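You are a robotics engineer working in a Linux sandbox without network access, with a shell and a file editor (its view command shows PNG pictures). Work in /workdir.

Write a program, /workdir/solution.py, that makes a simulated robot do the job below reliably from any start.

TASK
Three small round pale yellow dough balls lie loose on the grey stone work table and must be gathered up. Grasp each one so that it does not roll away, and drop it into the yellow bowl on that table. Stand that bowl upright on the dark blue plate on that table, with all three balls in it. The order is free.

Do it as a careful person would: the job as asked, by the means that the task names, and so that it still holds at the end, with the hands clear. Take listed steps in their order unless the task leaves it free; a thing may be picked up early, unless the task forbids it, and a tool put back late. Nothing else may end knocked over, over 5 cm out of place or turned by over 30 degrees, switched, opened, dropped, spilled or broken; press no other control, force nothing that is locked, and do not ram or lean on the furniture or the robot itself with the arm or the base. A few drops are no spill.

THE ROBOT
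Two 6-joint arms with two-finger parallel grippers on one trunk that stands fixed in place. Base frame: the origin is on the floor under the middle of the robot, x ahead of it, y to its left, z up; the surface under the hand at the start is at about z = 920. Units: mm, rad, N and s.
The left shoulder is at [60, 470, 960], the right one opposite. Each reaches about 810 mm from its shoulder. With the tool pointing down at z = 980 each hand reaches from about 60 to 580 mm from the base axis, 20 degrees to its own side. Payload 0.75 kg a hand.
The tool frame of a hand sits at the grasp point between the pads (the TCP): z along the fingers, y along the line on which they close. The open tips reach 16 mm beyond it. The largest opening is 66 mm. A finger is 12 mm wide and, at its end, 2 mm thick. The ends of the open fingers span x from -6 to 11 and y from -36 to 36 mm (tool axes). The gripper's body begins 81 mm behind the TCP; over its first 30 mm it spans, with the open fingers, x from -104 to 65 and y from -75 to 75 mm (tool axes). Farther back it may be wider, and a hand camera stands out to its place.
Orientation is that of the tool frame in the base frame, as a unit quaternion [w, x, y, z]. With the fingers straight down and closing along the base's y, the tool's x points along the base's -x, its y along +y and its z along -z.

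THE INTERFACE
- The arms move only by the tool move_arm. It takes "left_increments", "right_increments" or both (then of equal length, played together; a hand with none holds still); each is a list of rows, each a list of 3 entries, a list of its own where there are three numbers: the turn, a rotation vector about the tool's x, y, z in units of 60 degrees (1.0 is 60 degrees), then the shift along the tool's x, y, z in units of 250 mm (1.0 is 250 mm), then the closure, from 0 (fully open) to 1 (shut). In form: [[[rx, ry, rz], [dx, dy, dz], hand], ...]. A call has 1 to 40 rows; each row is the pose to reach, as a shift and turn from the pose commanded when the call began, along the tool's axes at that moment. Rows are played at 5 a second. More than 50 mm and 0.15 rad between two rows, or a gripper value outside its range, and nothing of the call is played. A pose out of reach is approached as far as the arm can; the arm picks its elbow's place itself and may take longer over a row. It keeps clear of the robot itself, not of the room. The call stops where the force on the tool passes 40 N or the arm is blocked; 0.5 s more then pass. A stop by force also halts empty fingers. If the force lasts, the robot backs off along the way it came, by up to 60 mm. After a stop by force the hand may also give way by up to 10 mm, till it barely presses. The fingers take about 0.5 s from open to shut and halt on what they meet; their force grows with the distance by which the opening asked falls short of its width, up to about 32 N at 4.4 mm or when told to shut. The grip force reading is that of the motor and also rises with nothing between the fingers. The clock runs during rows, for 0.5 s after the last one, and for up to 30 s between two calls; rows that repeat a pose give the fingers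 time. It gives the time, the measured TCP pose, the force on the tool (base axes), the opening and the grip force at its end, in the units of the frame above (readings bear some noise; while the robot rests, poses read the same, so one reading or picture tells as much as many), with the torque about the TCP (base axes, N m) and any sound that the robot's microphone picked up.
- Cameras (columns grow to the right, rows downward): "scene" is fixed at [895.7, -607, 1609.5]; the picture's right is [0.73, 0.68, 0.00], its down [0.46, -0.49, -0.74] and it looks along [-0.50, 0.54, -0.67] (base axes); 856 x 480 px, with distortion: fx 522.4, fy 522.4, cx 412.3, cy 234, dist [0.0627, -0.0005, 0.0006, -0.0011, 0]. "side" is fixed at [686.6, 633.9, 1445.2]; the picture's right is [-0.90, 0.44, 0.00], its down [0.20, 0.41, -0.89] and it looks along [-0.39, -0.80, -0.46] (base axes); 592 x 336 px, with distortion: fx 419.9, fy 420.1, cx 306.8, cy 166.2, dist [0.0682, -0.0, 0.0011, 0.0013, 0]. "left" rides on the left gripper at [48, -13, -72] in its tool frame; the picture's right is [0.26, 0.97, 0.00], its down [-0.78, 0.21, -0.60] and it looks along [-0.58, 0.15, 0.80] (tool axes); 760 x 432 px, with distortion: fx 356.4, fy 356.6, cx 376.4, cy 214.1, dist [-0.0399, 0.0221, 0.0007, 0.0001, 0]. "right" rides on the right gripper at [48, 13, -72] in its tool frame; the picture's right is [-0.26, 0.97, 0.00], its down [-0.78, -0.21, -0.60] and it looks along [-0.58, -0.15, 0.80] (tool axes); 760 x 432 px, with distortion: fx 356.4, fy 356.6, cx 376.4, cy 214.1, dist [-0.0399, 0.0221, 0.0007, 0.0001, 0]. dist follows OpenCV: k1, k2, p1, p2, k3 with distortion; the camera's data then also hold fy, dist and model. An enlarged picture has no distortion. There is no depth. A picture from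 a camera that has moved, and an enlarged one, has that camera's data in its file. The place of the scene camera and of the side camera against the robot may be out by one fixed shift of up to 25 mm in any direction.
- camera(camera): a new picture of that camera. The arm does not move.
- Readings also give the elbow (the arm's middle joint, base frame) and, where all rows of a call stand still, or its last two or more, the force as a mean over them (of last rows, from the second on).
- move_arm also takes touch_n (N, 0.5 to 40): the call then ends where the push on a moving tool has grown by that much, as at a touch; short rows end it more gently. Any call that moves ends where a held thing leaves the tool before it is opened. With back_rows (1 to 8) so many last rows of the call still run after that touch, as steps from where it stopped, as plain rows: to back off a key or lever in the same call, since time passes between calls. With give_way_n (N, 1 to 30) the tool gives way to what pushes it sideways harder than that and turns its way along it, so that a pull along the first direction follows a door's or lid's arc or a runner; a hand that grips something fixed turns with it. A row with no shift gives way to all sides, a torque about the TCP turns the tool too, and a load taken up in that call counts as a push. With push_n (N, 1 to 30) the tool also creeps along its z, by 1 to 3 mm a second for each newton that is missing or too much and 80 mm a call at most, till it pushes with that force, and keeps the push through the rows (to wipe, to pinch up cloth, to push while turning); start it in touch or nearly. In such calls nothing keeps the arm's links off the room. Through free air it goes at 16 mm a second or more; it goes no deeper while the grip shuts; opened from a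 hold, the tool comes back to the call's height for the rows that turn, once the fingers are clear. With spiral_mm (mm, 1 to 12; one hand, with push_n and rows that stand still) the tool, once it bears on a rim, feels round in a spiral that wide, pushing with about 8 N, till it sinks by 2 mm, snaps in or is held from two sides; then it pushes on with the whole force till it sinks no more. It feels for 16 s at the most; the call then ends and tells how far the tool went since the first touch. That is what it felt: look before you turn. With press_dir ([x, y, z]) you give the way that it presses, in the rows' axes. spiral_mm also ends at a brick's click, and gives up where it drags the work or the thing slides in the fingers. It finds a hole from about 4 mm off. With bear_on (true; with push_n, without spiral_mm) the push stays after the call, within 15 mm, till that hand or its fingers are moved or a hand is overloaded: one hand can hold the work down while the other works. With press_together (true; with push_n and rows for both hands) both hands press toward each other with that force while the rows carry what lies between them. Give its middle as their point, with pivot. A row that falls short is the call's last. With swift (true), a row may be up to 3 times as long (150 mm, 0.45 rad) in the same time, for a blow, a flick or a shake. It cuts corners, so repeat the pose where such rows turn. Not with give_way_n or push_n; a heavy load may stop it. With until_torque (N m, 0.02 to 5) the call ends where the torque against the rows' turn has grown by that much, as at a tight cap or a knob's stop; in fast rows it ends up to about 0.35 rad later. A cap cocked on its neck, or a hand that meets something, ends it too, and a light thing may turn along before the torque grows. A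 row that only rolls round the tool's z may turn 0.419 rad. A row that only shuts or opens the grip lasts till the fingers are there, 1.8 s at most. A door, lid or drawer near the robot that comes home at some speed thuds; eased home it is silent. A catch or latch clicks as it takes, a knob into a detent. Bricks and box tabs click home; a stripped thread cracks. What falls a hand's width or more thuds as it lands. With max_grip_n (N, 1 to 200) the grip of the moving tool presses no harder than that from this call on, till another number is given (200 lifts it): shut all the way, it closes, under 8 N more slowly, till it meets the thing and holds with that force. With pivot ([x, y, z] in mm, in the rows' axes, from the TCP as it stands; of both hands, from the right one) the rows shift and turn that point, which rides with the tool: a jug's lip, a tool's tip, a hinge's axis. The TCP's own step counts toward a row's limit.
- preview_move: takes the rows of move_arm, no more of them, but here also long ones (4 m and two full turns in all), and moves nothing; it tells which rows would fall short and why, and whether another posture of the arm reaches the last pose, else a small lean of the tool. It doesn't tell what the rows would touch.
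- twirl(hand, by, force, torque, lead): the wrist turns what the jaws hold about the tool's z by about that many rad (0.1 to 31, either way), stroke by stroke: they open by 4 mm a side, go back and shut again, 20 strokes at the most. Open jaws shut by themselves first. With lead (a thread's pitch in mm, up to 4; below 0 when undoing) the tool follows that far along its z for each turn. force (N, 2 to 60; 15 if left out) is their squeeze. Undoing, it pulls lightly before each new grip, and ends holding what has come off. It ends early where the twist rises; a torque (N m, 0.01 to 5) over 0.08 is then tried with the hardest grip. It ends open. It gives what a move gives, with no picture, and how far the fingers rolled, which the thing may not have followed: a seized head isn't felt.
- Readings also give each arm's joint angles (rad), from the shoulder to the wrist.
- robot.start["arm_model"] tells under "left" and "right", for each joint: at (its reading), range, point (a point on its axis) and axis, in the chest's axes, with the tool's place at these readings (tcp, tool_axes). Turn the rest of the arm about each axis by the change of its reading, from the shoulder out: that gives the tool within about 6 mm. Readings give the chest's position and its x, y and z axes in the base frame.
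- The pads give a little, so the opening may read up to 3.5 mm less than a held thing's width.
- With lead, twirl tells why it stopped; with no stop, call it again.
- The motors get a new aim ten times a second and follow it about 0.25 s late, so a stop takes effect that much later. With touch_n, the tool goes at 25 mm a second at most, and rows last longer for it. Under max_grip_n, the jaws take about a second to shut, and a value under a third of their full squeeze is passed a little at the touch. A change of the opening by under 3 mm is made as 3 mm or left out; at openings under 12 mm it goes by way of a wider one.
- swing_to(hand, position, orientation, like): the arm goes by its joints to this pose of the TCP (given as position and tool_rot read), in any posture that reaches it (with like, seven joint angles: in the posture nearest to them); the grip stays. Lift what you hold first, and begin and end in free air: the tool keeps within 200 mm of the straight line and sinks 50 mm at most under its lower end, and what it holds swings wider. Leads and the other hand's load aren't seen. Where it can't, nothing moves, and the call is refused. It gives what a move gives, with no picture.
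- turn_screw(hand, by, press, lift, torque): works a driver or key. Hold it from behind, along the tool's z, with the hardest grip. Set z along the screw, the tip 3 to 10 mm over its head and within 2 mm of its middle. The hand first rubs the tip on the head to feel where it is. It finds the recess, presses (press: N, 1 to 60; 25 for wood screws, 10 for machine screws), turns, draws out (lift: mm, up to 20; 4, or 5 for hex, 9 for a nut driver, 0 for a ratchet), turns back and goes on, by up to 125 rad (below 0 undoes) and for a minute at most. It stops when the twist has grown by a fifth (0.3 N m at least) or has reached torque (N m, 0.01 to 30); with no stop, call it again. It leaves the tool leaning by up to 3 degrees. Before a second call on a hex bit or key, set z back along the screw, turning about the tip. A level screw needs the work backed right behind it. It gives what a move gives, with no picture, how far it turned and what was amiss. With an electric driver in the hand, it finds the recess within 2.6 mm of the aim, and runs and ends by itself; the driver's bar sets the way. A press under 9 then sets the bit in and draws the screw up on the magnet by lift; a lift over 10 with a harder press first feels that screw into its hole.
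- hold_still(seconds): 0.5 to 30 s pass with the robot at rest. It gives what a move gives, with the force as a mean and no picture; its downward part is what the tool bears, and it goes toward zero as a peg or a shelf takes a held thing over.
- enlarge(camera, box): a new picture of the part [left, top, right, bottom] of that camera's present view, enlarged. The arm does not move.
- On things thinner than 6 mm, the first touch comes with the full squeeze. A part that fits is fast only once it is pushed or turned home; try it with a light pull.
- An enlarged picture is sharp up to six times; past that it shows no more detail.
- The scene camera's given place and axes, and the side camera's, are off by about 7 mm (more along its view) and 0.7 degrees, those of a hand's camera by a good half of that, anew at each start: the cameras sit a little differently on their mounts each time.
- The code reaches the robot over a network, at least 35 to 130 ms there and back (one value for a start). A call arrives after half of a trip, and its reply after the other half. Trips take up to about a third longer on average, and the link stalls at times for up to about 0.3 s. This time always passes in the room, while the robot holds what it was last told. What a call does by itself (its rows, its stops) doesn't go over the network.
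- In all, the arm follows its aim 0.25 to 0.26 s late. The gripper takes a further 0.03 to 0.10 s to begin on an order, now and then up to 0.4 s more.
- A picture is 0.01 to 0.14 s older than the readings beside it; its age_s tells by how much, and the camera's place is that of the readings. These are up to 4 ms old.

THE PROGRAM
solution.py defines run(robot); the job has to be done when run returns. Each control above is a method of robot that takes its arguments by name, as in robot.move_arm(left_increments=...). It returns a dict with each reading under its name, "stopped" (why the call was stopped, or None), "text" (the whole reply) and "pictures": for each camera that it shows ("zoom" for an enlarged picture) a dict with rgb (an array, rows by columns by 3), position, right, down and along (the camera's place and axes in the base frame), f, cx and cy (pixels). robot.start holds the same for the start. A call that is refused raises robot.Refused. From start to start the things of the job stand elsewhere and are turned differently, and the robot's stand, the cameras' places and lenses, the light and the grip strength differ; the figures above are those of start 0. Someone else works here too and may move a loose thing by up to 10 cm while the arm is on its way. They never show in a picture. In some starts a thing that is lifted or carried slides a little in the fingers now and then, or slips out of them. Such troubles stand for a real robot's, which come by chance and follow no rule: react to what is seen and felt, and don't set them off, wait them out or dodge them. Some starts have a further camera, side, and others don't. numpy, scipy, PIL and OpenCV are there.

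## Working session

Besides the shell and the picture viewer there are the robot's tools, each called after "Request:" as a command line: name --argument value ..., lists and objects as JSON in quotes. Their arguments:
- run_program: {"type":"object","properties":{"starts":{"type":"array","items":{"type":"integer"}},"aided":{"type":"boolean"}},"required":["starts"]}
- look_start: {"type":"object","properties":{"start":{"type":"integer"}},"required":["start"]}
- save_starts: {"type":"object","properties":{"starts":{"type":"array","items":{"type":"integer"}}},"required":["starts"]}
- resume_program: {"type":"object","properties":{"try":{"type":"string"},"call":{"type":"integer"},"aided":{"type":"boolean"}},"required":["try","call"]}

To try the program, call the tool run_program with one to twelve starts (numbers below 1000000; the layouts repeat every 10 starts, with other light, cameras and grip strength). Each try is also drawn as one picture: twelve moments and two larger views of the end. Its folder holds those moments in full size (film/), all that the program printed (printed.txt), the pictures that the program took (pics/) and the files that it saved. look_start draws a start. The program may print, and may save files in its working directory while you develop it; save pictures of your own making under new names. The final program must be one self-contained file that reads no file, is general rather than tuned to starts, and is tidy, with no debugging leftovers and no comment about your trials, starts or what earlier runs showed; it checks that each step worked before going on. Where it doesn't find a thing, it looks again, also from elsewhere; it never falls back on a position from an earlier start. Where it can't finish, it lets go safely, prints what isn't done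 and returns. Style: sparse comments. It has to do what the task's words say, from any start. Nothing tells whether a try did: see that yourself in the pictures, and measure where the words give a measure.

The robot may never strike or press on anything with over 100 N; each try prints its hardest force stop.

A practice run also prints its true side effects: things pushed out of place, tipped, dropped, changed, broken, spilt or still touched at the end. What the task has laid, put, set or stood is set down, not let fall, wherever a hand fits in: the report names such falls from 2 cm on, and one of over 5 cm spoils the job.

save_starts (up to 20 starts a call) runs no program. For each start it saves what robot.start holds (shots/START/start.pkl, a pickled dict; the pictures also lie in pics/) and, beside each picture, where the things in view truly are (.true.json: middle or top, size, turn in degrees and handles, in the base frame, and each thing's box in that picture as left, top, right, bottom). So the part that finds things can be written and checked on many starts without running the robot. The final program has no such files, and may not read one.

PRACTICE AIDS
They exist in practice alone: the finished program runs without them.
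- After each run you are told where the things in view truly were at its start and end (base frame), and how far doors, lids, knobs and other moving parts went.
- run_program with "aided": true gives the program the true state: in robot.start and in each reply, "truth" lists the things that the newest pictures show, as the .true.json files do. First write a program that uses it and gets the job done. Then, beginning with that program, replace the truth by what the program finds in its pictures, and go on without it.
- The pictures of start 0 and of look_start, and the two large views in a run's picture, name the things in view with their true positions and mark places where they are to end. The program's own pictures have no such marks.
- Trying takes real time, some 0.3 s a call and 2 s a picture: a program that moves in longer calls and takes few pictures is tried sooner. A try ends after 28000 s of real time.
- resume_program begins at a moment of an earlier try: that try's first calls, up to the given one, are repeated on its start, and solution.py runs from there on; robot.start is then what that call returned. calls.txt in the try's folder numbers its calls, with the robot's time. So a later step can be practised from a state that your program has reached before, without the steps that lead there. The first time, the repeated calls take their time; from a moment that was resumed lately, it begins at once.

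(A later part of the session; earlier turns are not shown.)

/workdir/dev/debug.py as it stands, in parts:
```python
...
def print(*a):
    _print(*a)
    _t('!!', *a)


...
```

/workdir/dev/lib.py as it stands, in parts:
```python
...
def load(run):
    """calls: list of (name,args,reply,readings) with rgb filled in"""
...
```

```bash
cd /workdir && cat src/50_job.py
```

```text
# ---------------------------------------------------------------- the job

CARRY_HEIGHT = TABLE + 100
CENTRED = 18.0
ROUNDS = 24
SEARCH_PLACES = np.array([[x, y, TABLE] for x, y in (
    (420, 120), (560, 180), (400, 270), (560, 20), (380, -60), (520, -200), (400, -270), (640, -330), (250, -1))])


class SceneCamera:
    """The fixed camera; its true place is worked out from what the hand cameras see of the same things."""

    def __init__(self, link):
        self.link = link
        self.stated = np.array(link.robot.start["pictures"]["scene"]["position"], float)
        self.shift = np.zeros(3)
        self.rows, self.values = [np.diag([1 / 40, 1 / 40, 1 / 18])], [np.zeros(3)]

    def look(self):
        return View(self.link.picture("scene"), self.shift, fixed=True)

    def drift(self, foot):
        ray = foot - self.stated - self.shift
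        return np.c_[np.eye(2), -ray[:2] / ray[2]]

    def correct(self, world, known, seen, error):
        self.rows.append(self.drift(known) / error)
        self.values.append(((seen - known)[:2] + self.drift(known) @ self.shift) / error)
        change = np.linalg.lstsq(np.vstack(self.rows), np.concatenate(self.values), rcond=None)[0] - self.shift
        for foot in [foot for _, foot in world.obstacles()] + world.refuted:
            foot[:2] += self.drift(foot) @ change
        world.clutter.view.origin = world.clutter.view.origin + change
        self.shift = self.shift + change


class Load:
    """The bowl in a hand; heights are those at which that arm met the table."""

    def __init__(self, arm, grip, world):
        self.arm, self.world = arm, world
        self.origin = arm.position - grip.offset
        self.table = self.origin[2] - (world.bowl[2] - TABLE)
        right = turn(np.cross(world.bowl_up, UP))
        self.grip = Plan(grip.cost, right @ grip.offset, right @ grip.axes)
        self.firm = arm.look().sag(*self.pose, arm.position)
        self.sag = 0.0

    @property
    def pose(self):
        """The bowl's foot and its upward axis, had it not slid."""
        turned = self.arm.axes @ self.grip.axes.T
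        return self.arm.position - turned @ self.grip.offset, turned[:, 2]

    def inspect(self):
        """See how far the bowl has slid in the fingers."""
        if not holds_bowl(self.arm):
            raise Trouble("the bowl slipped away")
        view = self.arm.look()
        self.sag = max(0.0, 0.75 * (view.sag(*self.pose, self.arm.position) - self.firm))
        return view

    def plate_in(self, view):
        foot, up = self.pose
        view = view.without(view.silhouette(BOWL, foot - UP * self.sag, 8, up))
        return view.glimpse(PLATE, self.world.plate, 115)

    def carry(self, place, plan):
        """Bring the bowl over a place, low above the table and higher across the plate's rim."""
        arm, start = self.arm, self.pose[0]
        offset, swing = arm.position - start, turn_vector(arm.axes.T @ plan.axes)
        poses = []
        for share in np.linspace(0, 1, 2 + int(gap(start, place) / 15)):
            foot = start + (place - start) * share
            foot[2] = self.table + self.sag + np.interp(gap(foot, self.world.plate), [0, 115, 175], [52, 58, BOWL_LIFT])
            poses.append((foot + offset + (plan.offset - offset) * share, arm.axes @ turn(swing * share)))
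        arm.go(*poses[-1], 5.0, 15.0 if len(poses) > 2 else 10.0, via=poses[:-1])

    def set_down(self, place, height, plan):
        position = np.r_[place[:2], self.table + height + self.sag] + plan.offset
        with suppress(Trouble):
            self.arm.go(position + UP * 16, plan.axes, 4.0, 8.0)
        self.arm.press_down(position - UP * 5, plan.axes)


class Job:
    def __init__(self, robot):
        self.link = Link(robot)
        self.arms = [Arm(self.link, hand) for hand in HANDS]
        self.scene = SceneCamera(self.link)
        self.world = World()
        self.searches = 0
        self.regrips = 0
        self.stands = 0

    def nearest_arm(self, place):
        return min(self.arms, key=lambda arm: gap(arm.shoulder, place))

    def park(self, arm):
        """Draw the arm aside, out of the scene camera's way."""
        if arm.parked:
            return
        sights = unit(WORK_CENTRE + np.array([[-200, 0, 0], [0, 250, 0], [0, -250, 0]]) - self.scene.stated)
        for azimuth in np.sign(arm.shoulder[1]) * np.radians([0, 35, 70]):
            position = np.r_[(arm.shoulder + 250 * heading(azimuth))[:2], TRAVEL_HEIGHT + 10]
            if norm(np.cross(position + UP * 100 - self.scene.stated, sights)).min() > 200:
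                break
        arm.travel(position, tool_axes(azimuth, 0.17))
        arm.parked = True

    def rise_over(self, arm, place):
        for other in self.arms:
            if other is not arm:
                self.park(other)
        away = bearing(place - arm.shoulder)
        reach = max(gap(place, arm.shoulder) - 100, 220)
        arm.travel(np.r_[(arm.shoulder + reach * heading(away))[:2], TRAVEL_HEIGHT], tool_axes(away, 0.17))

    def look_down(self, arm, place):
        self.rise_over(arm, place)
        return arm.look()

    def observe(self, view, around=WORK_CENTRE, reach=WORK_RADIUS):
        """Take in a picture: the scene camera's renews what is known, a hand camera's only adds to it."""
        world = self.world
        for name, shape in (("bowl", BOWL), ("plate", PLATE)):
            known = getattr(world, name)
            seen = (view.find(shape, around, reach) if known is None else
                    view.find(shape, on_table(known), 150) if view.fixed else None)
            if seen:
                setattr(world, name, on_table(seen.foot))
                if shape is BOWL and world.served:
                    ray = world.bowl + UP * BOWL.height - view.origin
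                    world.bowl += (ray / ray[2] if view.fixed else UP) * PLATE_FLOOR
            if shape is BOWL and world.bowl is not None:
                view = view.without(view.silhouette(BOWL, world.bowl, 3))
        seen = [replace(ball, foot=on_table(ball.foot))
                for ball in view.sightings(BALL, around, reach, 25 if view.fixed else 8, slack=3 if view.fixed else 12)
                if gap(ball.foot, self.nearest_arm(ball.foot).shoulder) < 830
                and (world.bowl is None or gap(ball.foot, world.bowl) > 68)
                and all(gap(ball.foot, place) > 25 for place in world.refuted)]
        if view.fixed:
            first, then = seen, [ball for ball in world.loose
                                 if view.hidden(view.project(ball.foot[None] + UP * EQUATOR))[0] > 0.5]
        else:
            first, then = world.loose, [ball for ball in seen if ball.quality > 0.65]
        world.loose = first + [ball for ball in then if all(
            gap(ball.foot, other.foot) > max(38, gap(ball.foot, around) / 4) for other in first)]

    def search(self, found):
        """Look the table over with the hand cameras till something missing is found."""
        for place in SEARCH_PLACES:
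            if found():
                break
            self.observe(self.look_down(self.nearest_arm(place), place), place, 220)

    def survey(self):
        """Find the things afresh, and see from above what is in the bowl and what it stands on."""
        world = self.world
        for arm in self.arms:
            self.park(arm)
        view = self.scene.look()
        self.observe(view)
        world.clutter = Clutter(view, world.obstacles())
        self.search(lambda: world.bowl is not None and world.plate is not None)
        if world.bowl is None:
            raise Trouble("the bowl is not to be found")
        view = self.look_down(self.nearest_arm(world.bowl), world.bowl)
        bowl = view.find(BOWL, world.bowl, 110, lean=0.1)
        if bowl is None:
            world.bowl = None
            raise Trouble("the bowl is not where it was seen")
        self.observe(self.scene.look())
        if len(self.scene.rows) == 1 and gap(bowl.foot, world.bowl) < 100:
            self.scene.correct(world, world.bowl, bowl.foot, 20.0)
        world.bowl_up = bowl.up if bowl.up[2] < np.cos(0.14) else UP
        world.inside = view.contents(bowl.foot)
        view.origin = view.origin + world.bowl - bowl.foot
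        if world.served:
            plate = view.without(view.silhouette(BOWL, world.bowl, 4)).glimpse(PLATE, on_table(world.bowl), 90)
            if plate:
                world.plate = on_table(plate.foot)
        self.observe(view, on_table(world.bowl), 260)

    def choose_ball(self, balls):
        options = []
        for arm in self.arms:
            release = self.world.plan_release(arm)
            for ball in balls:
                grasp = self.world.plan_grasp(arm, ball.foot)
                if grasp:
                    cost = grasp.cost + (release.cost if release else 12) + 40 * ramp(ball.quality, 0.6, 0.3)
                    options.append((cost, arm, ball))
        if not options:
            self.world.refuted += [ball.foot for ball in balls]
            raise Trouble("no ball can be grasped")
        return min(options, key=lambda option: option[0])[1:]

    def pick_ball(self, arm, ball):
        world = self.world
        view = self.look_down(arm, ball.foot)
        seen = view.find(BALL, ball.foot, 50)
        if seen is None or gap(seen.foot, world.bowl) < 55:
            world.loose = [other for other in world.loose if other is not ball]
            world.refuted.append(ball.foot)
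            raise Trouble("a ball is not where it was seen")
        view.origin = view.origin + ball.foot - seen.foot
        self.observe(view, ball.foot, 160)
        plan = world.plan_grasp(arm, ball.foot)
        if plan is None:
            raise Trouble("there is no room to grasp a ball")
        arm.set_opening(BALL_OPENING)
        foot = on_table(seen.foot + ball.foot) / [2, 2, 1]
        for standoff in (120, 60, 25, 0, 0, 0):
            target = foot + plan.offset + plan.axes @ approach(standoff)
            arm.go(target, plan.axes, 3.0 + standoff / 15, 12.0 + standoff / 8)
            view = arm.look()
            # From close by, the hand's shadow or the bowl's rim may blur the outline of a ball that is still there.
            if seen := view.find(BALL, foot, 20 + standoff / 5):
                foot = seen.foot
            elif standoff > 60 or not view.yellow_at(foot + UP * EQUATOR):
                raise Trouble("a ball was lost from sight")
            miss = (foot + UP * EQUATOR - arm.position) @ arm.axes - HOLD
            if standoff == 0 and np.abs(miss).max() < 3.0:
                break
        if gap(foot, ball.foot) < 30:
            self.scene.correct(world, ball.foot, foot, 5.0)
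        arm.set_opening(0, force=4.0)
        check_ball(arm)
        world.loose = [other for other in world.loose if other is not ball]
        return foot

    def approach_bowl(self, arm):
        """Bring a ball over the bowl; gives the pose for letting go, or None if the bowl is not where expected."""
        world = self.world
        plan, expected = world.plan_release(arm), world.bowl.copy()
        if plan is None:
            raise Trouble(f"the bowl is beyond the {arm.hand} arm")
        hover = expected + plan.offset - 20 * plan.axes[:, 2] + 40 * heading(bearing(plan.axes[:, 0]))
        hover[2], via = max(hover[2], expected[2] + 112), []
        if world.plate is not None and gap(arm.position, expected) > 110:
            # Between the things there is table under the ball, not the table's edge.
            via = [(np.r_[(arm.position + expected + world.plate)[:2] / 3, hover[2]], plan.axes)]
        arm.go(hover, plan.axes, 12.0, 25.0, via)
        check_ball(arm)
        view = arm.look()
        held = arm.position + arm.axes @ HOLD - UP * EQUATOR
        seen = view.without(view.silhouette(BALL, held, 8)).glimpse(BOWL, expected, 110)
        if seen and gap(seen.foot, expected) > 30:
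            world.bowl[:2] = seen.foot[:2]
            return None
        if seen:
            above = seen.foot + plan.offset - 15 * plan.axes[:, 2]
            arm.go(np.r_[above[:2], max(above[2], expected[2] + 92)], plan.axes, 12.0, 15.0)
        self.observe(self.scene.look())
        return (seen.foot + plan.offset, plan.axes) if seen and gap(world.bowl, expected) < 40 else None

    def drop_ball(self, arm):
        clear = arm.position - 25 * arm.axes[:, 2]
        arm.go(np.r_[clear[:2], CARRY_HEIGHT], arm.axes, 12.0, 15.0, via=[(clear, arm.axes)])
        check_ball(arm)
        self.observe(self.scene.look())
        for _ in range(3):
            if pose := self.approach_bowl(arm):
                break
        else:
            raise Trouble("the bowl was lost from sight")
        arm.go(*pose, 6.0, 15.0)
        check_ball(arm)
        arm.set_opening(RELEASE_OPENING)

    def put_ball_down(self, arm, origin):
        """Set a held ball on the table, if possible where the other hand can take it on."""
        world, other = self.world, self.arms[arm is self.arms[0]]
        options = []
        for distance in range(0, 301, 20):
            spot = origin + heading(bearing(world.bowl - origin)) * distance
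            if gap(spot, world.bowl) < BOWL.radius + 35:
                break
            if distance == 0 or all(gap(spot, foot) > shape.radius + 35 for shape, foot in world.obstacles()):
                plan, onward = world.plan_grasp(arm, spot), world.plan_grasp(other, spot)
                if plan:
                    options.append((plan.cost + (onward.cost if onward else 12), spot + plan.offset, plan.axes))
        _, position, axes = min(options, key=lambda option: option[0], default=(0, origin + UP * 20, arm.axes))
        above = position - 25 * axes[:, 2]
        arm.go(above, axes, 5.0, 15.0, via=[(np.r_[above[:2], CARRY_HEIGHT], axes)])
        arm.go(position + UP, axes, 4.0, 8.0)
        arm.set_opening(BALL_OPENING)

    def gather(self, balls):
        arm, ball = self.choose_ball(balls)
        origin = self.pick_ball(arm, ball)
        try:
            self.drop_ball(arm)
        finally:
            if holds_ball(arm):
                self.put_ball_down(arm, origin)

    def pick_bowl(self):
        world = self.world
        plans = [(plan, arm) for arm in self.arms if (plan := world.plan_rim(arm))]
        if not plans:
            raise Trouble("neither arm reaches both the bowl and the plate")
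        plan, arm = min(plans, key=lambda option: option[0].cost)
        self.rise_over(arm, world.bowl)
        arm.set_opening(RIM_OPENING)
        foot = world.bowl.copy()
        for aside, standoff in ((40, 125), (15, 70), (0, 42)):
            arm.go(foot + plan.offset + plan.axes @ [aside, 0, -standoff], plan.axes, 2.0 + standoff / 20, 20.0)
            seen = arm.look().glimpse(BOWL, np.r_[foot[:2], world.bowl[2]], 20 + aside / 2, up=world.bowl_up)
            if seen is None:
                raise Trouble("the bowl was lost from sight")
            foot = seen.foot
        if gap(foot, world.bowl) < 30:
            self.scene.correct(world, world.bowl, foot, 4.0)
        arm.go(foot + plan.offset, plan.axes, 3.0, 10.0)
        arm.set_opening(0)
        if not holds_bowl(arm):
            raise Trouble("the fingers missed the bowl's rim")
        return Load(arm, plan, world)

    def bring_over_plate(self, load):
        """Lift the bowl and carry it till it hangs over the plate; gives the pose that stands it there."""
        world, arm = self.world, load.arm
        load.carry(load.origin, load.grip)
        load.inspect()
        if load.sag > 7 and self.regrips < 3:
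            self.regrips += 1
            raise Trouble("the bowl slid in the fingers")
        seen = load.plate_in(self.scene.look())
        for _ in range(3):
            if seen:
                world.plate = on_table(seen.foot)
            plan = world.plan_stand(arm, load.grip, load.origin)
            if plan is None:
                raise Trouble(f"the plate is beyond the {arm.hand} arm")
            load.carry(world.plate, plan)
            seen = load.plate_in(load.inspect()) or load.plate_in(self.scene.look())
            if seen is None or gap(seen.foot, world.plate) < 20:
                break
        if seen:
            world.plate = on_table(world.plate + 0.7 * (seen.foot - world.plate))
        return plan

    def serve(self):
        world = self.world
        load = self.pick_bowl()
        try:
            plan = self.bring_over_plate(load)
        except Trouble:
            if holds_bowl(load.arm):
                load.carry(load.origin, load.grip)
                load.set_down(load.origin, load.origin[2] - load.table, load.grip)
            world.bowl = None
            raise
        world.bowl = world.plate + UP * PLATE_FLOOR
        self.stands, self.searches = self.stands + 1, 0
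        load.set_down(world.plate, PLATE_FLOOR, plan)

    def let_go(self):
        for arm in self.arms:
            if arm.low:
                if arm.width < RIM_OPENING - 3:
                    arm.set_opening(RIM_OPENING)
                arm.back_out(60)
            if arm.width < OPEN - 2:
                arm.set_opening(OPEN)

    def step(self):
        """Do the next thing that is left to do; False if there is none."""
        world = self.world
        self.survey()
        missing = len(world.inside) < BALLS
        if missing and not world.loose and self.searches < 2:
            self.searches += 1
            world.refuted.clear()
            self.search(lambda: world.loose)
        balls = [ball for ball in world.loose if missing or ball.quality > 0.65]
        if balls:
            self.gather(balls)
        elif world.plate is not None and gap(world.bowl, world.plate) > CENTRED + 4 * self.stands:
            self.serve()
        else:
            return False
        return True

    def run(self):
        world = self.world
        for _ in range(ROUNDS):
            try:
                self.let_go()
                if not self.step():
                    break
            except Trouble as trouble:
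                print(f"Looking again: {trouble}.")
                world.mishaps += [(arm.position, arm.axes) for arm in self.arms if arm.low]
        for action in [self.let_go] + [partial(self.park, arm) for arm in self.arms]:
            try:
                action()
            except Trouble as trouble:
                print(f"The hands may not be clear: {trouble}.")
        if len(world.inside) < BALLS:
            print(f"Not done: only {len(world.inside)} of the {BALLS} balls show in the bowl.")
        if not world.served:
            print("Not done: the bowl does not stand on the plate.")


def holds_ball(arm):
    return arm.closure > 0.9 and 30 < arm.width < 46


def check_ball(arm):
    if not holds_ball(arm):
        raise Trouble("the ball is not in the fingers")


def holds_bowl(arm):
    return arm.closure > 0.9 and 1.0 < arm.width < 12


def run(robot):
    Job(robot).run()
```

```bash
cd /workdir && cat dev/debug.py; cat dev/moves.py; ls runs/013_start114 runs/013_start114/pics | head -80
```

```text
# ---- dev only
import pickle as _pk, traceback as _tb, functools as _ft, time as _time
np.set_printoptions(precision=1, suppress=True, linewidth=200)
_LOG = []
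_TR = open('trace.txt', 'w')
_print = print


def _t(*a):
    _print(*a, file=_TR, flush=True)


def print(*a):
    _print(*a)
    _t('!!', *a)


_STATE = {"n": 0, "truth": None, "clock": 0, "t0": _time.process_time()}


class _Spy:
    def __init__(self, robot):
        self._r, self.start, self.Refused = robot, robot.start, robot.Refused
        _LOG.append(("start", None, self._strip(robot.start)))

    def _strip(self, o):
        o = dict(o)
        if "pictures" in o:
            o["pictures"] = {c: {k: v for k, v in p.items() if k != "rgb"} for c, p in o["pictures"].items()}
        return o

    def __getattr__(self, name):
        def call(**k):
            o = getattr(self._r, name)(**k)
            _STATE["n"] += 1
            _STATE["clock"] = o.get("clock", _STATE["clock"])
            if o.get("truth"):
                _STATE["truth"] = o["truth"]
            _LOG.append((name, k, self._strip(o)))
            if name != "move_arm":
                _t(f"      #{_STATE['n']} {name} {k}")
            elif o["stopped"] or "out of reach" in o["text"] or "sound" in o["text"] or "heard" in o["text"]:
                _t(f"      #{_STATE['n']} TEXT", o["text"][:400].replace("\n", " | "))
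            return o
        return call


def _true(shape, foot):
    name = "ball" if shape is BALL else "bowl" if shape is BOWL else "plate"
    feet = [np.r_[t["centre"][:2], t["foot_top_z"][0]] for t in _STATE["truth"] or [] if name in t["name"] and t.get("foot_top_z")]
    return f" err {foot - min(feet, key=lambda f: norm(f - foot))}" if feet else ""


def _wrap(cls, name, show):
    old = getattr(cls, name)

    @_ft.wraps(old)
    def new(self, *a, **k):
        out = old(self, *a, **k)
        show(self, out, *a, **k)
        return out
    setattr(cls, name, new)


def _enter(cls, name):
    old = getattr(cls, name)

    @_ft.wraps(old)
    def new(self, *a, **k):
        _t(f"== {name} after #{_STATE['n']} t={_STATE['clock']:.0f}", *[getattr(x, "hand", getattr(x, "foot", "")) for x in a])
        return old(self, *a, **k)
    setattr(cls, name, new)


def _nm(shape):
    return "ball" if shape is BALL else "bowl" if shape is BOWL else "plate"


for _m in ("find", "glimpse"):
  _wrap(View, _m, lambda s, o, shape, around, *a, _m=_m, **k: _t(
    f"      {_m} {'scene' if s.fixed else 'hand'} {_nm(shape)}", f"None near {around}" if o is None else
    f"{o.foot} d {o.foot - around} q {o.quality:.2f} sup {o.support:.2f} lean {np.degrees(np.arccos(min(1, o.up[2]))):.0f}" + _true(shape, o.foot)))
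_wrap(Arm, "go", lambda s, o, p, ax, *a, **k: _t(
    f"   #{_STATE['n']} {s.hand} go {p} miss {s.position - p} {np.degrees(norm(turn_vector(s.axes.T @ ax))):.1f}deg tilt {np.degrees(np.arccos(-ax[2, 2])):.0f} w {s.width} F {np.array(s.link.readings[s.hand + '_force'])}"))
_wrap(Arm, "set_opening", lambda s, o, *a, **k: _t(
    f"   #{_STATE['n']} {s.hand} opening {a} {k} -> {s.width} grip {s.link.readings[s.hand + '_grasp_force']}"))
_wrap(Job, "observe", lambda s, o, *a, **k: _t(
    "      loose", *[f"{b.foot[:2]} q{b.quality:.2f}" for b in s.world.loose], "inside", *[b[:2] for b in s.world.inside], "shift", s.scene.shift))
for _n in ("survey", "register", "pick_ball", "drop_ball", "pick_bowl", "bring_over_plate", "let_go", "put_ball_down"):
    if hasattr(Job, _n):
        _enter(Job, _n)
_wrap(Load, "inspect", lambda s, o: _t(f"      sag {s.sag} firm {s.firm} pose {s.pose[0]}" + _true(BOWL, s.pose[0]), [(t["centre"], t.get("tilt")) for t in _STATE["truth"] or [] if "bowl" in t["name"]]))
_enter(Load, "set_down")
_run = run


def run(robot):
    try:
        _run(_Spy(robot))
    except Exception:
        print(_tb.format_exc())
    finally:
        _t(f"calls {_STATE['n']} clock {_STATE['clock']:.0f} cpu {_time.process_time() - _STATE['t0']:.0f}")
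        _pk.dump(_LOG, open("log.pkl", "wb"))
import pickle, sys, numpy as np
for run in sys.argv[1:]:
    L=pickle.load(open(f'{run}/log.pkl','rb'))
    last={}
    print(run)
    for i,(n,k,o) in enumerate(L):
        T=o.get('truth') or []
        P={}
        for t in T:
            for w in ('ball','bowl','plate'):
                if w in t['name']: P.setdefault(w,[]).append(np.array(t['centre']))
        for w,ps in P.items():
            for p in ps:
                if w in last and all(np.linalg.norm(p-q)>6 for q in last[w]) and p[2]<(940 if w!='bowl' else 953): print('  ',i,n,w,p)
            last.setdefault(w,[]); last[w]=(last[w]+ps)[-400:]
runs/013_start114:
calls.txt
film
film.png
log.pkl
pics
printed.txt
solution.py
trace.txt

runs/013_start114/pics:
000_left.json
000_left.png
000_right.json
000_right.png
000_scene.json
000_scene.png
000_side.json
000_side.png
003_scene.json
003_scene.png
005_right.json
005_right.png
006_scene.json
006_scene.png
008_right.json
008_right.png
012_right.json
012_right.png
014_right.json
014_right.png
017_right.json
017_right.png
019_right.json
019_right.png
024_scene.json
024_scene.png
026_right.json
026_right.png
029_scene.json
029_scene.png
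037_scene.json
037_scene.png
039_right.json
039_right.png
040_scene.json
040_scene.png
044_left.json
044_left.png
047_left.json
047_left.png
050_left.json
050_left.png
052_left.json
052_left.png
054_left.json
054_left.png
059_scene.json
059_scene.png
070_scene.json
070_scene.png
072_right.json
072_right.png
073_scene.json
073_scene.png
075_right.json
075_right.png
079_right.json
079_right.png
081_right.json
081_right.png
084_right.json
084_right.png
086_right.json
086_right.png
091_scene.json
091_scene.png
093_right.json
093_right.png
096_scene.json
```

```bash
cd /workdir && for s in 114 111 116; do echo "=== $s"; cat runs/013_start$s/printed.txt | head -20; grep -n -B6 -A3 '!!' runs/013_start$s/trace.txt | cut -c1-230 | head -90; done
```

```text
=== 114
FAULT ball_mid
Looking again: injected drop.
Looking again: the bowl slid in the fingers.
88-== drop_ball after #48 t=68 left
89-   #49 left go [ 470.8   -2.6 1020. ] miss [ 0.8 -0.6 -2.3] 0.4deg tilt 40 w 37.7 F [-0.3 -1.4 -9.8]
90-      #50 camera {'camera': 'scene'}
91-      find scene bowl [ 418. -138.  920.] d [2.4 0.9 0. ] q 0.87 sup 0.66 lean 0 err [2. 1. 0.]
92-      find scene plate [ 590.2 -307.7  920. ] d [0.  0.1 0. ] q 0.86 sup 0.86 lean 1 err [4.2 0.3 0. ]
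93-      loose [568.4  -2.4] q0.72 [390.8 -70.1] q0.44 inside [0. 4.] shift [ 1.6 10.5 -3. ]
94:!! FAULT ball_mid
95-   #51 left go [ 504.  -151.3 1032. ] miss [-46.4  70.6   2.1] 0.7deg tilt 40 w 37.7 F [-19.6  28.1  -9.9]
96-   #52 left opening (60,) {} -> 59.8 grip 0.1
97-   #53 left opening (0,) {} -> 0.0 grip 16.6
98:!! Looking again: injected drop.
99-== let_go after #53 t=74
100-   #54 left opening (30.0,) {} -> 29.9 grip 0.1
101-      #55 TEXT clock: 76.8 | left_position: [452.6, -73.2, 1041.0] | left_tool_rot: [0.31, 0.389, 0.855, -0.146] | left_force: [-18.4, 25.3, -10.2] | left_torque: [-0.28, -0.24, 0.0] | left_width: 29.9 | left_grasp_force: 0.0 
--
184-   #103 right go [ 418.4 -205.6 1013.5] miss [-0.2 -1.  -2.9] 0.4deg tilt 18 w 9.2 F [ -1.   -1.1 -12.8]
185-      #104 camera {'camera': 'right'}
186-      sag 12.0 firm 14 pose [ 418.  -139.3  961.6] err [ 2.  -3.3 15.6] [([416.0, -136.0, 980.0], 2)]
187-   #105 right go [ 418.4 -205.6 1025.5] miss [-0.2  0.1 -3.6] 0.4deg tilt 18 w 5.3 F [ -0.7   0.1 -11.8]
188-== set_down after #105 t=144   
189-   #106 right go [ 418.4 -205.6  999.5] miss [-0.5 -0.1 -0.5] 0.5deg tilt 18 w 5.3 F [3.4 2.5 4.1]
190:!! Looking again: the bowl slid in the fingers.
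191-== let_go after #108 t=148
192-   #109 right opening (30.0,) {} -> 30.1 grip 0.1
193-   #111 right opening (66.0,) {} -> 66.0 grip 0.0
=== 111
FAULT ball_mid
Looking again: injected drop.
Looking again: the bowl slid in the fingers.
87-== drop_ball after #47 t=62 right
88-   #48 right go [ 412.1  -22.2 1020. ] miss [-6.4 -6.   1. ] 0.2deg tilt 8 w 36.6 F [-20.9 -24.6 -12. ]
89-      #49 camera {'camera': 'scene'}
90-      find scene bowl [ 378.8 -147.6  920. ] d [ 0.8 -4.8  0. ] q 0.96 sup 0.54 lean 2 err [ 7.8 -9.6  0. ]
91-      find scene plate [ 531.1 -280.7  920. ] d [0.2 0.1 0. ] q 0.85 sup 0.69 lean 1 err [ 3.1 -3.7  0. ]
92-      loose [557.1  73.3] q0.65 inside [16. 18.] shift [23.8 27.5 -3.5]
93:!! FAULT ball_mid
94-   #50 right go [ 465.6 -154.2 1032. ] miss [ 0.9 -1.9  0.1] 0.2deg tilt 8 w 36.3 F [-19.5 -13.7  -9.9]
95-      #51 TEXT clock: 68.3 | left_position: [307.8, 470.3, 1161.3] | left_tool_rot: [0.09, 0.003, 0.996, -0.002] | left_force: [1.5, 0.2, 0.3] | left_mean force: [1.88, -0.08, 0.55] | left_torque: [-0.01, -0.02, 0.03] | left_wi
96-   #51 right opening (60,) {} -> 60.3 grip 0.2
97-   #52 right opening (0,) {} -> 0.0 grip 22.9
98:!! Looking again: injected drop.
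99-== let_go after #52 t=70
100-   #53 right opening (30.0,) {} -> 30.0 grip 0.1
101-   #55 right opening (66.0,) {} -> 65.9 grip 0.0
--
239-   #134 right go [ 388.7 -210.7 1009.1] miss [-0.4 -0.3  0.9] 0.3deg tilt 18 w 3.0 F [ 4.2  2.9 -8.5]
240-      #135 camera {'camera': 'right'}
241-      sag 15.0 firm -20 pose [ 366.7 -147.2  961.1] err [-0.3 -4.2  2.1] [([367.0, -143.0, 995.0], 4)]
242-   #136 right go [ 388.7 -210.7 1024.1] miss [1.9 0.5 2.4] 0.4deg tilt 18 w 3.0 F [ 5.9  2.2 -4.7]
243-== set_down after #136 t=186   
244-   #137 right go [ 388.7 -210.7  998.1] miss [-0.5 -1.3 -1.4] 0.3deg tilt 18 w 3.0 F [1.6 1.6 3.3]
245:!! Looking again: the bowl slid in the fingers.
246-== let_go after #139 t=190
247-   #140 right opening (30.0,) {} -> 30.0 grip 0.1
248-   #142 right opening (66.0,) {} -> 65.9 grip 0.1
=== 116
FAULT ball_mid
Looking again: injected drop.
Looking again: the ball is not in the fingers.
Looking again: the ball is not in the fingers.
Looking again: a ball is not where it was seen.
89-== drop_ball after #49 t=79 left
90-   #50 left go [ 507.1  148.8 1020. ] miss [-0.3 -1.3 -4.5] 0.3deg tilt 32 w 38.1 F [  0.    0.1 -10.2]
91-      #51 camera {'camera': 'scene'}
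92-      find scene bowl [349.2 -68.5 920. ] d [ 0.8 -0.4  0. ] q 1.00 sup 0.88 lean 4 err [-6.8 -8.5  0. ]
93-      find scene plate [ 567.7 -195.8  920. ] d [-0.   0.1  0. ] q 0.71 sup 0.68 lean 3 err [  5.7 -15.8   0. ]
94-      loose [589.2 109.8] q0.66 inside [ 10. -12.] shift [  8.8 -14.7  -3. ]
95:!! FAULT ball_mid
96-   #52 left go [ 433.9  -48.6 1032. ] miss [-13.8  28.6   1.2] 0.7deg tilt 32 w 38.1 F [-11.6  24.7  -8.9]
97-   #53 left opening (60,) {} -> 60.2 grip 0.2
98-   #54 left opening (0,) {} -> 0.0 grip 22.2
99:!! Looking again: injected drop.
100-== let_go after #54 t=88
101-   #55 left opening (30.0,) {} -> 29.9 grip 0.1
102-   #57 left opening (66.0,) {} -> 66.0 grip 0.1
--
134-      #74 camera {'camera': 'left'}
135-      find hand ball [500.3  -4.  919.8] d [ 1.  -0.6 -3.5] q 0.83 sup 0.62 lean 0 err [  5.3 -11.    5.8]
136-   #75 left go [499.6  -2.7 940.8] miss [-1.3  0.  -0.2] 0.2deg tilt 36 w 59.8 F [-17.3  16.    0.1]
137-      #76 camera {'camera': 'left'}
138-      find hand ball [500.   -4.  920.3] d [-0.3 -0.   0.4] q 0.86 sup 0.61 lean 0 err [  5.  -11.    6.3]
139-   #78 left opening (0,) {'force': 4.0} -> 28.9 grip 4.3
140:!! Looking again: the ball is not in the fingers.
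141-== let_go after #78 t=123
142-   #80 left opening (66.0,) {} -> 66.0 grip 0.1
143-== survey after #80 t=126
--
177-      #102 camera {'camera': 'left'}
178-      find hand ball [482.   19.8 925.1] d [ 1.3 -5.   0.2] q 0.72 sup 0.54 lean 1 err [  1.  -17.2  10.1]
179-   #104 left go [482.1  21.2 946.1] miss [ 0.6 -0.5  1.2] 0.2deg tilt 36 w 59.8 F [-22.9  15.5  -3.7]
180-      #105 camera {'camera': 'left'}
181-      find hand ball [481.1  20.5 925.6] d [-0.9  0.7  0.5] q 0.81 sup 0.58 lean 0 err [  0.1 -16.5  10.6]
182-   #107 left opening (0,) {'force': 4.0} -> 28.6 grip 5.3
183:!! Looking again: the ball is not in the fingers.
184-== let_go after #107 t=164
185-   #109 left opening (66.0,) {} -> 65.6 grip 0.0
186-== survey after #109 t=167
--
250-      loose [597.2 105.7] q0.50 [232.1   3.9] q0.59 inside [ 10. -12.] shift [ 23.2 -28.6   7.1]
251-      loose [597.2 105.7] q0.50 [232.1   3.9] q0.59 inside [ 6. 38.] [  8. -10.] shift [ 23.2 -28.6   7.1]
252-== pick_ball after #143 t=218 right [232.1   3.9 920. ]
253-   #144 right go [ 197.9  -90.1 1150. ] miss [-0.1 -0.1  0.1] 0.2deg tilt 10 w 66.0 F [ -4.7 -15.8 -12.5]
254-      #145 camera {'camera': 'right'}
255-      find hand ball None near [232.1   3.9 920. ]
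256:!! Looking again: a ball is not where it was seen.
257-== let_go after #145 t=222
258-== survey after #145 t=222
259-   #146 right go [ 310.1 -469.9 1160. ] miss [-0.9 -0.7  1.3] 0.4deg tilt 10 w 66.0 F [-9.4  2.1 -9.1]
```

```bash
cd /workdir && cat dev/faults.py | head -120; awk 'length>120{print FILENAME": "FNR": "length}' src/*.py; python3 -c "import pyflakes" ; python3 -c "import pycodestyle"
```

```text
# ---- dev only: fault injection by layout
_PLATES = [(545, -284), (528, -277), (583, -143), (509, -170), (586, -308), (586, -224), (562, -180), (540, -243), (709, -138), (544, -103)]
_F = {"fault": None, "left": 1}


def _fire(name):
    if _F["fault"] == name and _F["left"] > 0:
        _F["left"] -= 1
        print("FAULT", name)
        return True
    return False


def _drop(arm, opening):
    closure = arm.closure
    arm.set_opening(opening)
    arm.set_opening(0) if opening > 50 else None
    raise Trouble("injected drop")


_init = Job.__init__
def _new_init(self, robot):
    p = [t["centre"][:2] for t in robot.start["truth"] if "plate" in t["name"]][0]
    _F["fault"] = FAULTS.get(int(np.argmin(norm(np.array(_PLATES) - p))))
    _init(self, robot)
Job.__init__ = _new_init

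_approach = Job.approach_bowl
def _new_approach(self, arm):
    if _fire("ball_lift"):
        _drop(arm, 60)
    if _F["fault"] == "ball_mid" and len(self.world.inside) == 1 and _fire("ball_mid"):
        mid = np.r_[(arm.position + self.world.bowl + self.world.plate)[:2] / 3, TABLE + 112]
        rim = np.r_[(self.world.bowl + 87 * heading(bearing(mid - self.world.bowl)))[:2], TABLE + 112]
        arm.go(rim, arm.axes, via=[(mid, arm.axes)])
        _drop(arm, 60)
    if _fire("handover"):
        raise Trouble("injected: bowl beyond")
    return _approach(self, arm)
Job.approach_bowl = _new_approach

_carry = Load.carry
def _new_carry(self, place, plan):
    d = gap(self.pose[0], place)
    for name, dist in (("bowl_rim", 85), ("bowl_rim2", 110), ("bowl_near", 55), ("bowl_table", 160)):
        if d > 100 and _fire(name):
            _carry(self, place + heading(bearing(self.pose[0] - place)) * dist, plan)
            _drop(self.arm, 30)
    _carry(self, place, plan)
Load.carry = _new_carry

_set_down = Load.set_down
def _new_set_down(self, place, height, plan):
    if _fire("off_centre"):
        place = place + [-25, 35, 0]
    _set_down(self, place, height, plan)
Load.set_down = _new_set_down

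_inspect = Load.inspect
def _new_inspect(self):
    out = _inspect(self)
    if _fire("slide"):
        self.sag = 8.0
    return out
Load.inspect = _new_inspect

_sightings = View.sightings
def _new_sightings(self, shape, *a, **k):
    if self.fixed and (_F["fault"] == "blind_balls" and shape is BALL or _F["fault"] == "blind_dishes" and shape is not BALL):
        return []
    return _sightings(self, shape, *a, **k)
View.sightings = _new_sightings

_gather = Job.gather
def _new_gather(self, balls):
    if len(self.world.inside) == 2 and _fire("serve_early"):
        return self.serve()
    if len(self.world.inside) == 0 and _fire("serve_first"):
        return self.serve()
    _gather(self, balls)
Job.gather = _new_gather
src/20_vision.py: 307: 121Traceback (most recent call last):
  File "<string>", line 1, in <module>
    import pyflakes
ModuleNotFoundError: No module named 'pyflakes'
Traceback (most recent call last):
  File "<string>", line 1, in <module>
    import pycodestyle
ModuleNotFoundError: No module named 'pycodestyle'
```

```bash
cd /workdir && grep -h "sag " runs/0{09,10,11,12,13}_*/trace.txt | awk '{print $4}' | sort -n | uniq -c; grep -H "sag " runs/0{09,10,11,12,13}_*/trace.txt | awk '$3>3' | cut -c1-170; sed -n 215,242p runs/013_start111/trace.txt | cut -c1-200; ls runs/013_start111/pics | grep png | tail -12; ls runs/013_start116/pics | grep png | sed -n 20,40p
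```

```text
      1 -20
      2 -16
      2 -14
      9 -10
     13 -8
     15 -6
     20 -4
     17 -2
      9 0
      4 2
      6 4
      6 10
      1 14
      2 16
runs/009_start10/trace.txt:      sag 7.5 firm -8 pose [ 552.7 -281.9  968.7] err [-7.3  3.1  6.7] [([560.0, -285.0, 1002.0], 6)]
runs/010_start22/trace.txt:      sag 4.5 firm -4 pose [ 580.2 -152.7  976.1] err [-8.8  2.3  6.1] [([589.0, -155.0, 1006.0], 4)]
runs/010_start25/trace.txt:      sag 4.5 firm -10 pose [ 585.3 -228.   969.2] err [-10.7   1.   -0.8] [([596.0, -229.0, 1010.0], 6)]
runs/010_start29/trace.txt:      sag 12.0 firm -2 pose [ 540.6 -103.6  967.9] err [  5.6 -11.6  23.9] [([535.0, -92.0, 982.0], 5)]
runs/011_start33/trace.txt:      sag 6.0 firm -8 pose [ 504.8 -170.   969.5] err [-8.2 -0.   5.5] [([513.0, -170.0, 1002.0], 4)]
runs/011_start33/trace.txt:      sag 13.5 firm -2 pose [ 494.8 -135.5  974.8] err [-6.2  2.5 28.8] [([501.0, -138.0, 990.0], 8)]
runs/011_start33/trace.txt:      sag 6.0 firm 0 pose [ 501.2 -138.7  976. ] err [ 0.2  0.3 17. ] [([501.0, -139.0, 999.0], 5)]
runs/011_start33/trace.txt:      sag 6.0 firm 0 pose [ 507.9 -166.4  984.1] err [-0.1  0.6 18.1] [([508.0, -167.0, 1007.0], 6)]
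runs/011_start34/trace.txt:      sag 4.5 firm -4 pose [ 413.1 -139.1  955.2] err [-2.9 -0.1  4.2] [([416.0, -139.0, 985.0], 2)]
runs/011_start34/trace.txt:      sag 9.0 firm -4 pose [ 585.1 -308.8  974. ] err [-2.9  2.2 12. ] [([588.0, -311.0, 997.0], 4)]
runs/011_start35/trace.txt:      sag 4.5 firm -4 pose [ 394.9 -119.8  961.8] err [ 1.9 -1.8  6.8] [([393.0, -118.0, 987.0], 1)]
runs/011_start36/trace.txt:      sag 6.0 firm -8 pose [ 568.4 -181.9  964.6] err [  0.4 -10.9   2.6] [([568.0, -171.0, 999.0], 4)]
runs/012_start107/trace.txt:      sag 6.0 firm -8 pose [ 547.3 -241.5  971.4] err [-8.7  5.5  8.4] [([556.0, -247.0, 1000.0], 4)]
runs/013_start111/trace.txt:      sag 15.0 firm -20 pose [ 366.7 -147.2  961.1] err [-0.3 -4.2  2.1] [([367.0, -143.0, 995.0], 4)]
runs/013_start111/trace.txt:      sag 4.5 firm -4 pose [ 531.7 -278.7  976. ] err [6.7 0.3 7. ] [([525.0, -279.0, 1002.0], 2)]
runs/013_start114/trace.txt:      sag 12.0 firm 14 pose [ 418.  -139.3  961.6] err [ 2.  -3.3 15.6] [([416.0, -136.0, 980.0], 2)]
   #118 right go [ 309.6 -211.7 1150. ] miss [ 2.8  1.5 -1.9] 0.4deg tilt 10 w 65.9 F [ -8.7 -10.4 -12.5]
      #119 camera {'camera': 'right'}
      find hand bowl [ 372.3 -151.3  924. ] d [ -6.8 -11.5   4. ] q 0.89 sup 0.67 lean 2 err [  1.3 -13.3   4. ]
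      #120 camera {'camera': 'scene'}
      find scene bowl [ 377.8 -142.1  920. ] d [-1.3 -2.3  0. ] q 0.81 sup 0.57 lean 2 err [ 6.8 -4.1  0. ]
      find scene plate [ 531.1 -278.8  920. ] d [-0.2 -0.1  0. ] q 0.85 sup 0.69 lean 1 err [ 3.1 -1.8  0. ]
      loose inside [16. 20.] [-18. -10.] shift [21.7 27.9 -5.9]
      loose inside [10. 10.] [ 32. -16.] [-22.  -4.] shift [21.7 27.9 -5.9]
== pick_bowl after #120 t=168
   #121 right go [ 308.2 -213.9 1150. ] miss [ 1.1 -0.8 -0.9] 0.3deg tilt 10 w 65.9 F [ 9.9 11.2 11.7]
   #122 right opening (30.0,) {} -> 30.0 grip 0.1
   #123 right go [ 371.3 -254.3 1087.5] miss [-2.6  1.6 -0. ] 0.4deg tilt 18 w 30.0 F [1.7 1.1 7.2]
      #124 camera {'camera': 'right'}
      glimpse hand bowl [ 369.4 -148.9  916.9] d [-8.4 -6.8 -3.1] q 0.74 sup 0.29 lean 2 err [ -1.6 -10.9  -3.1]
   #125 right go [ 382.3 -237.9 1032.1] miss [ 1.4 -1.4 -0.3] 0.2deg tilt 18 w 30.0 F [2.5 0.8 7.2]
      #126 camera {'camera': 'right'}
      glimpse hand bowl [ 367.8 -148.6  917. ] d [-1.6  0.3 -3. ] q 0.00 sup 0.19 lean 2 err [ -3.2 -10.6  -3. ]
   #127 right go [ 392.8 -225.2 1005.6] miss [-0.5  0.4 -1.3] 0.2deg tilt 18 w 30.0 F [2.  0.8 6.2]
      #128 camera {'camera': 'right'}
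      glimpse hand bowl [ 367.3 -148.2  917.4] d [-0.5  0.4 -2.6] q 0.00 sup 0.16 lean 2 err [ -3.7 -10.2  -2.6]
   #129 right go [ 388.7 -212.3  966. ] miss [ 1.1 -1.5  0.4] 0.1deg tilt 18 w 30.0 F [4.2 0.7 6.7]
   #131 right opening (0,) {} -> 3.0 grip 33.1
      #132 camera {'camera': 'right'}
== bring_over_plate after #132 t=181 
   #134 right go [ 388.7 -210.7 1009.1] miss [-0.4 -0.3  0.9] 0.3deg tilt 18 w 3.0 F [ 4.2  2.9 -8.5]
      #135 camera {'camera': 'right'}
      sag 15.0 firm -20 pose [ 366.7 -147.2  961.1] err [-0.3 -4.2  2.1] [([367.0, -143.0, 995.0], 4)]
   #136 right go [ 388.7 -210.7 1024.1] miss [1.9 0.5 2.4] 0.4deg tilt 18 w 3.0 F [ 5.9  2.2 -4.7]
166_right.png
167_scene.png
171_right.png
173_right.png
175_right.png
180_right.png
183_right.png
184_scene.png
186_right.png
195_scene.png
197_right.png
198_scene.png
050_left.png
052_left.png
054_left.png
056_left.png
061_scene.png
071_scene.png
073_right.png
074_scene.png
078_left.png
082_left.png
084_left.png
086_left.png
088_left.png
091_left.png
098_scene.png
100_right.png
101_scene.png
105_left.png
108_left.png
110_left.png
113_left.png
```

```bash
cd /workdir && ls runs/013_start111/pics | grep png | tail -24 | tr '\n' ' '; python3 - <<'E'
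import cv2, numpy as np, glob
a=[cv2.imread(f'runs/013_start116/pics/{n}.png') for n in ('088_left','091_left')]
fs=sorted(glob.glob('runs/013_start111/pics/*right.png'))
print(fs[-14:])
E
```

```text
124_scene.png 126_left.png 128_scene.png 135_scene.png 137_right.png 138_scene.png 142_right.png 144_right.png 146_right.png 151_right.png 154_right.png 164_scene.png 166_right.png 167_scene.png 171_right.png 173_right.png 175_right.png 180_right.png 183_right.png 184_scene.png 186_right.png 195_scene.png 197_right.png 198_scene.png ['runs/013_start111/pics/137_right.png', 'runs/013_start111/pics/142_right.png', 'runs/013_start111/pics/144_right.png', 'runs/013_start111/pics/146_right.png', 'runs/013_start111/pics/151_right.png', 'runs/013_start111/pics/154_right.png', 'runs/013_start111/pics/166_right.png', 'runs/013_start111/pics/171_right.png', 'runs/013_start111/pics/173_right.png', 'runs/013_start111/pics/175_right.png', 'runs/013_start111/pics/180_right.png', 'runs/013_start111/pics/183_right.png', 'runs/013_start111/pics/186_right.png', 'runs/013_start111/pics/197_right.png']
```

```bash
cd /workdir && sed -n 1,400p runs/013_start111/calls.txt | grep -n camera | tail -20 | cut -c1-120; grep -n camera runs/013_start116/calls.txt | sed -n 14,30p | cut -c1-120
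```

```text
119:119 168.6 s camera
120:120 168.7 s camera
124:124 174.6 s camera
126:126 176.1 s camera
128:128 177.4 s camera
132:132 181.4 s camera
135:135 184.4 s camera
144:144 197.4 s camera
146:146 200.8 s camera
147:147 201.0 s camera
151:151 206.7 s camera
153:153 208.4 s camera
155:155 209.7 s camera
159:159 213.8 s camera
162:162 217.0 s camera
163:163 217.1 s camera
165:165 222.1 s camera
173:173 234.4 s camera
175:175 237.4 s camera
176:176 237.6 s camera
35:35 57.8 s camera
38:38 66.4 s camera
41:41 70.1 s camera
43:43 71.9 s camera
45:45 73.5 s camera
47:47 75.0 s camera
51:51 81.3 s camera
59:59 96.0 s camera
61:61 100.0 s camera
62:62 100.2 s camera
65:65 109.2 s camera
68:68 112.7 s camera
70:70 114.6 s camera
72:72 116.0 s camera
74:74 117.6 s camera
76:76 118.7 s camera
82:82 130.7 s camera
```

```bash
cd /workdir && python3 - <<'E'
import cv2, numpy as np
a=[cv2.imread(f'runs/013_start116/pics/{n}.png') for n in ('086_left','091_left')]
b=[cv2.imread(f'runs/013_start111/pics/{n}.png') for n in ('151_right','154_right')]
cv2.imwrite('dev/chk1.png',np.vstack([np.hstack(a),np.hstack(b)]))
import pickle
L=pickle.load(open('runs/013_start116/log.pkl','rb'))
for i in (76,82,105):
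    print(i,[ (t['name'],t['centre'],t.get('size'),t.get('tilt')) for t in L[i][2]['truth'] if 'ball' in t['name']])
E
```

```text
76 [('masa ball', [364.0, -78.0, 940.0], [40.0, 40.0, 31.0], 0), ('masa ball', [495.0, 7.0, 940.0], [40.0, 40.0, 31.0], 84), ('masa ball', [586.0, 115.0, 935.0], [40.0, 40.0, 31.0], 0)]
82 [('masa ball', [364.0, -78.0, 940.0], [40.0, 40.0, 31.0], 0), ('masa ball', [481.0, 37.0, 940.0], [40.0, 40.0, 31.0], 83), ('masa ball', [586.0, 115.0, 935.0], [40.0, 40.0, 31.0], 0)]
105 [('masa ball', [364.0, -78.0, 940.0], [40.0, 40.0, 31.0], 0), ('masa ball', [481.0, 37.0, 940.0], [40.0, 40.0, 31.0], 83), ('masa ball', [586.0, 115.0, 935.0], [40.0, 40.0, 31.0], 0)]
```

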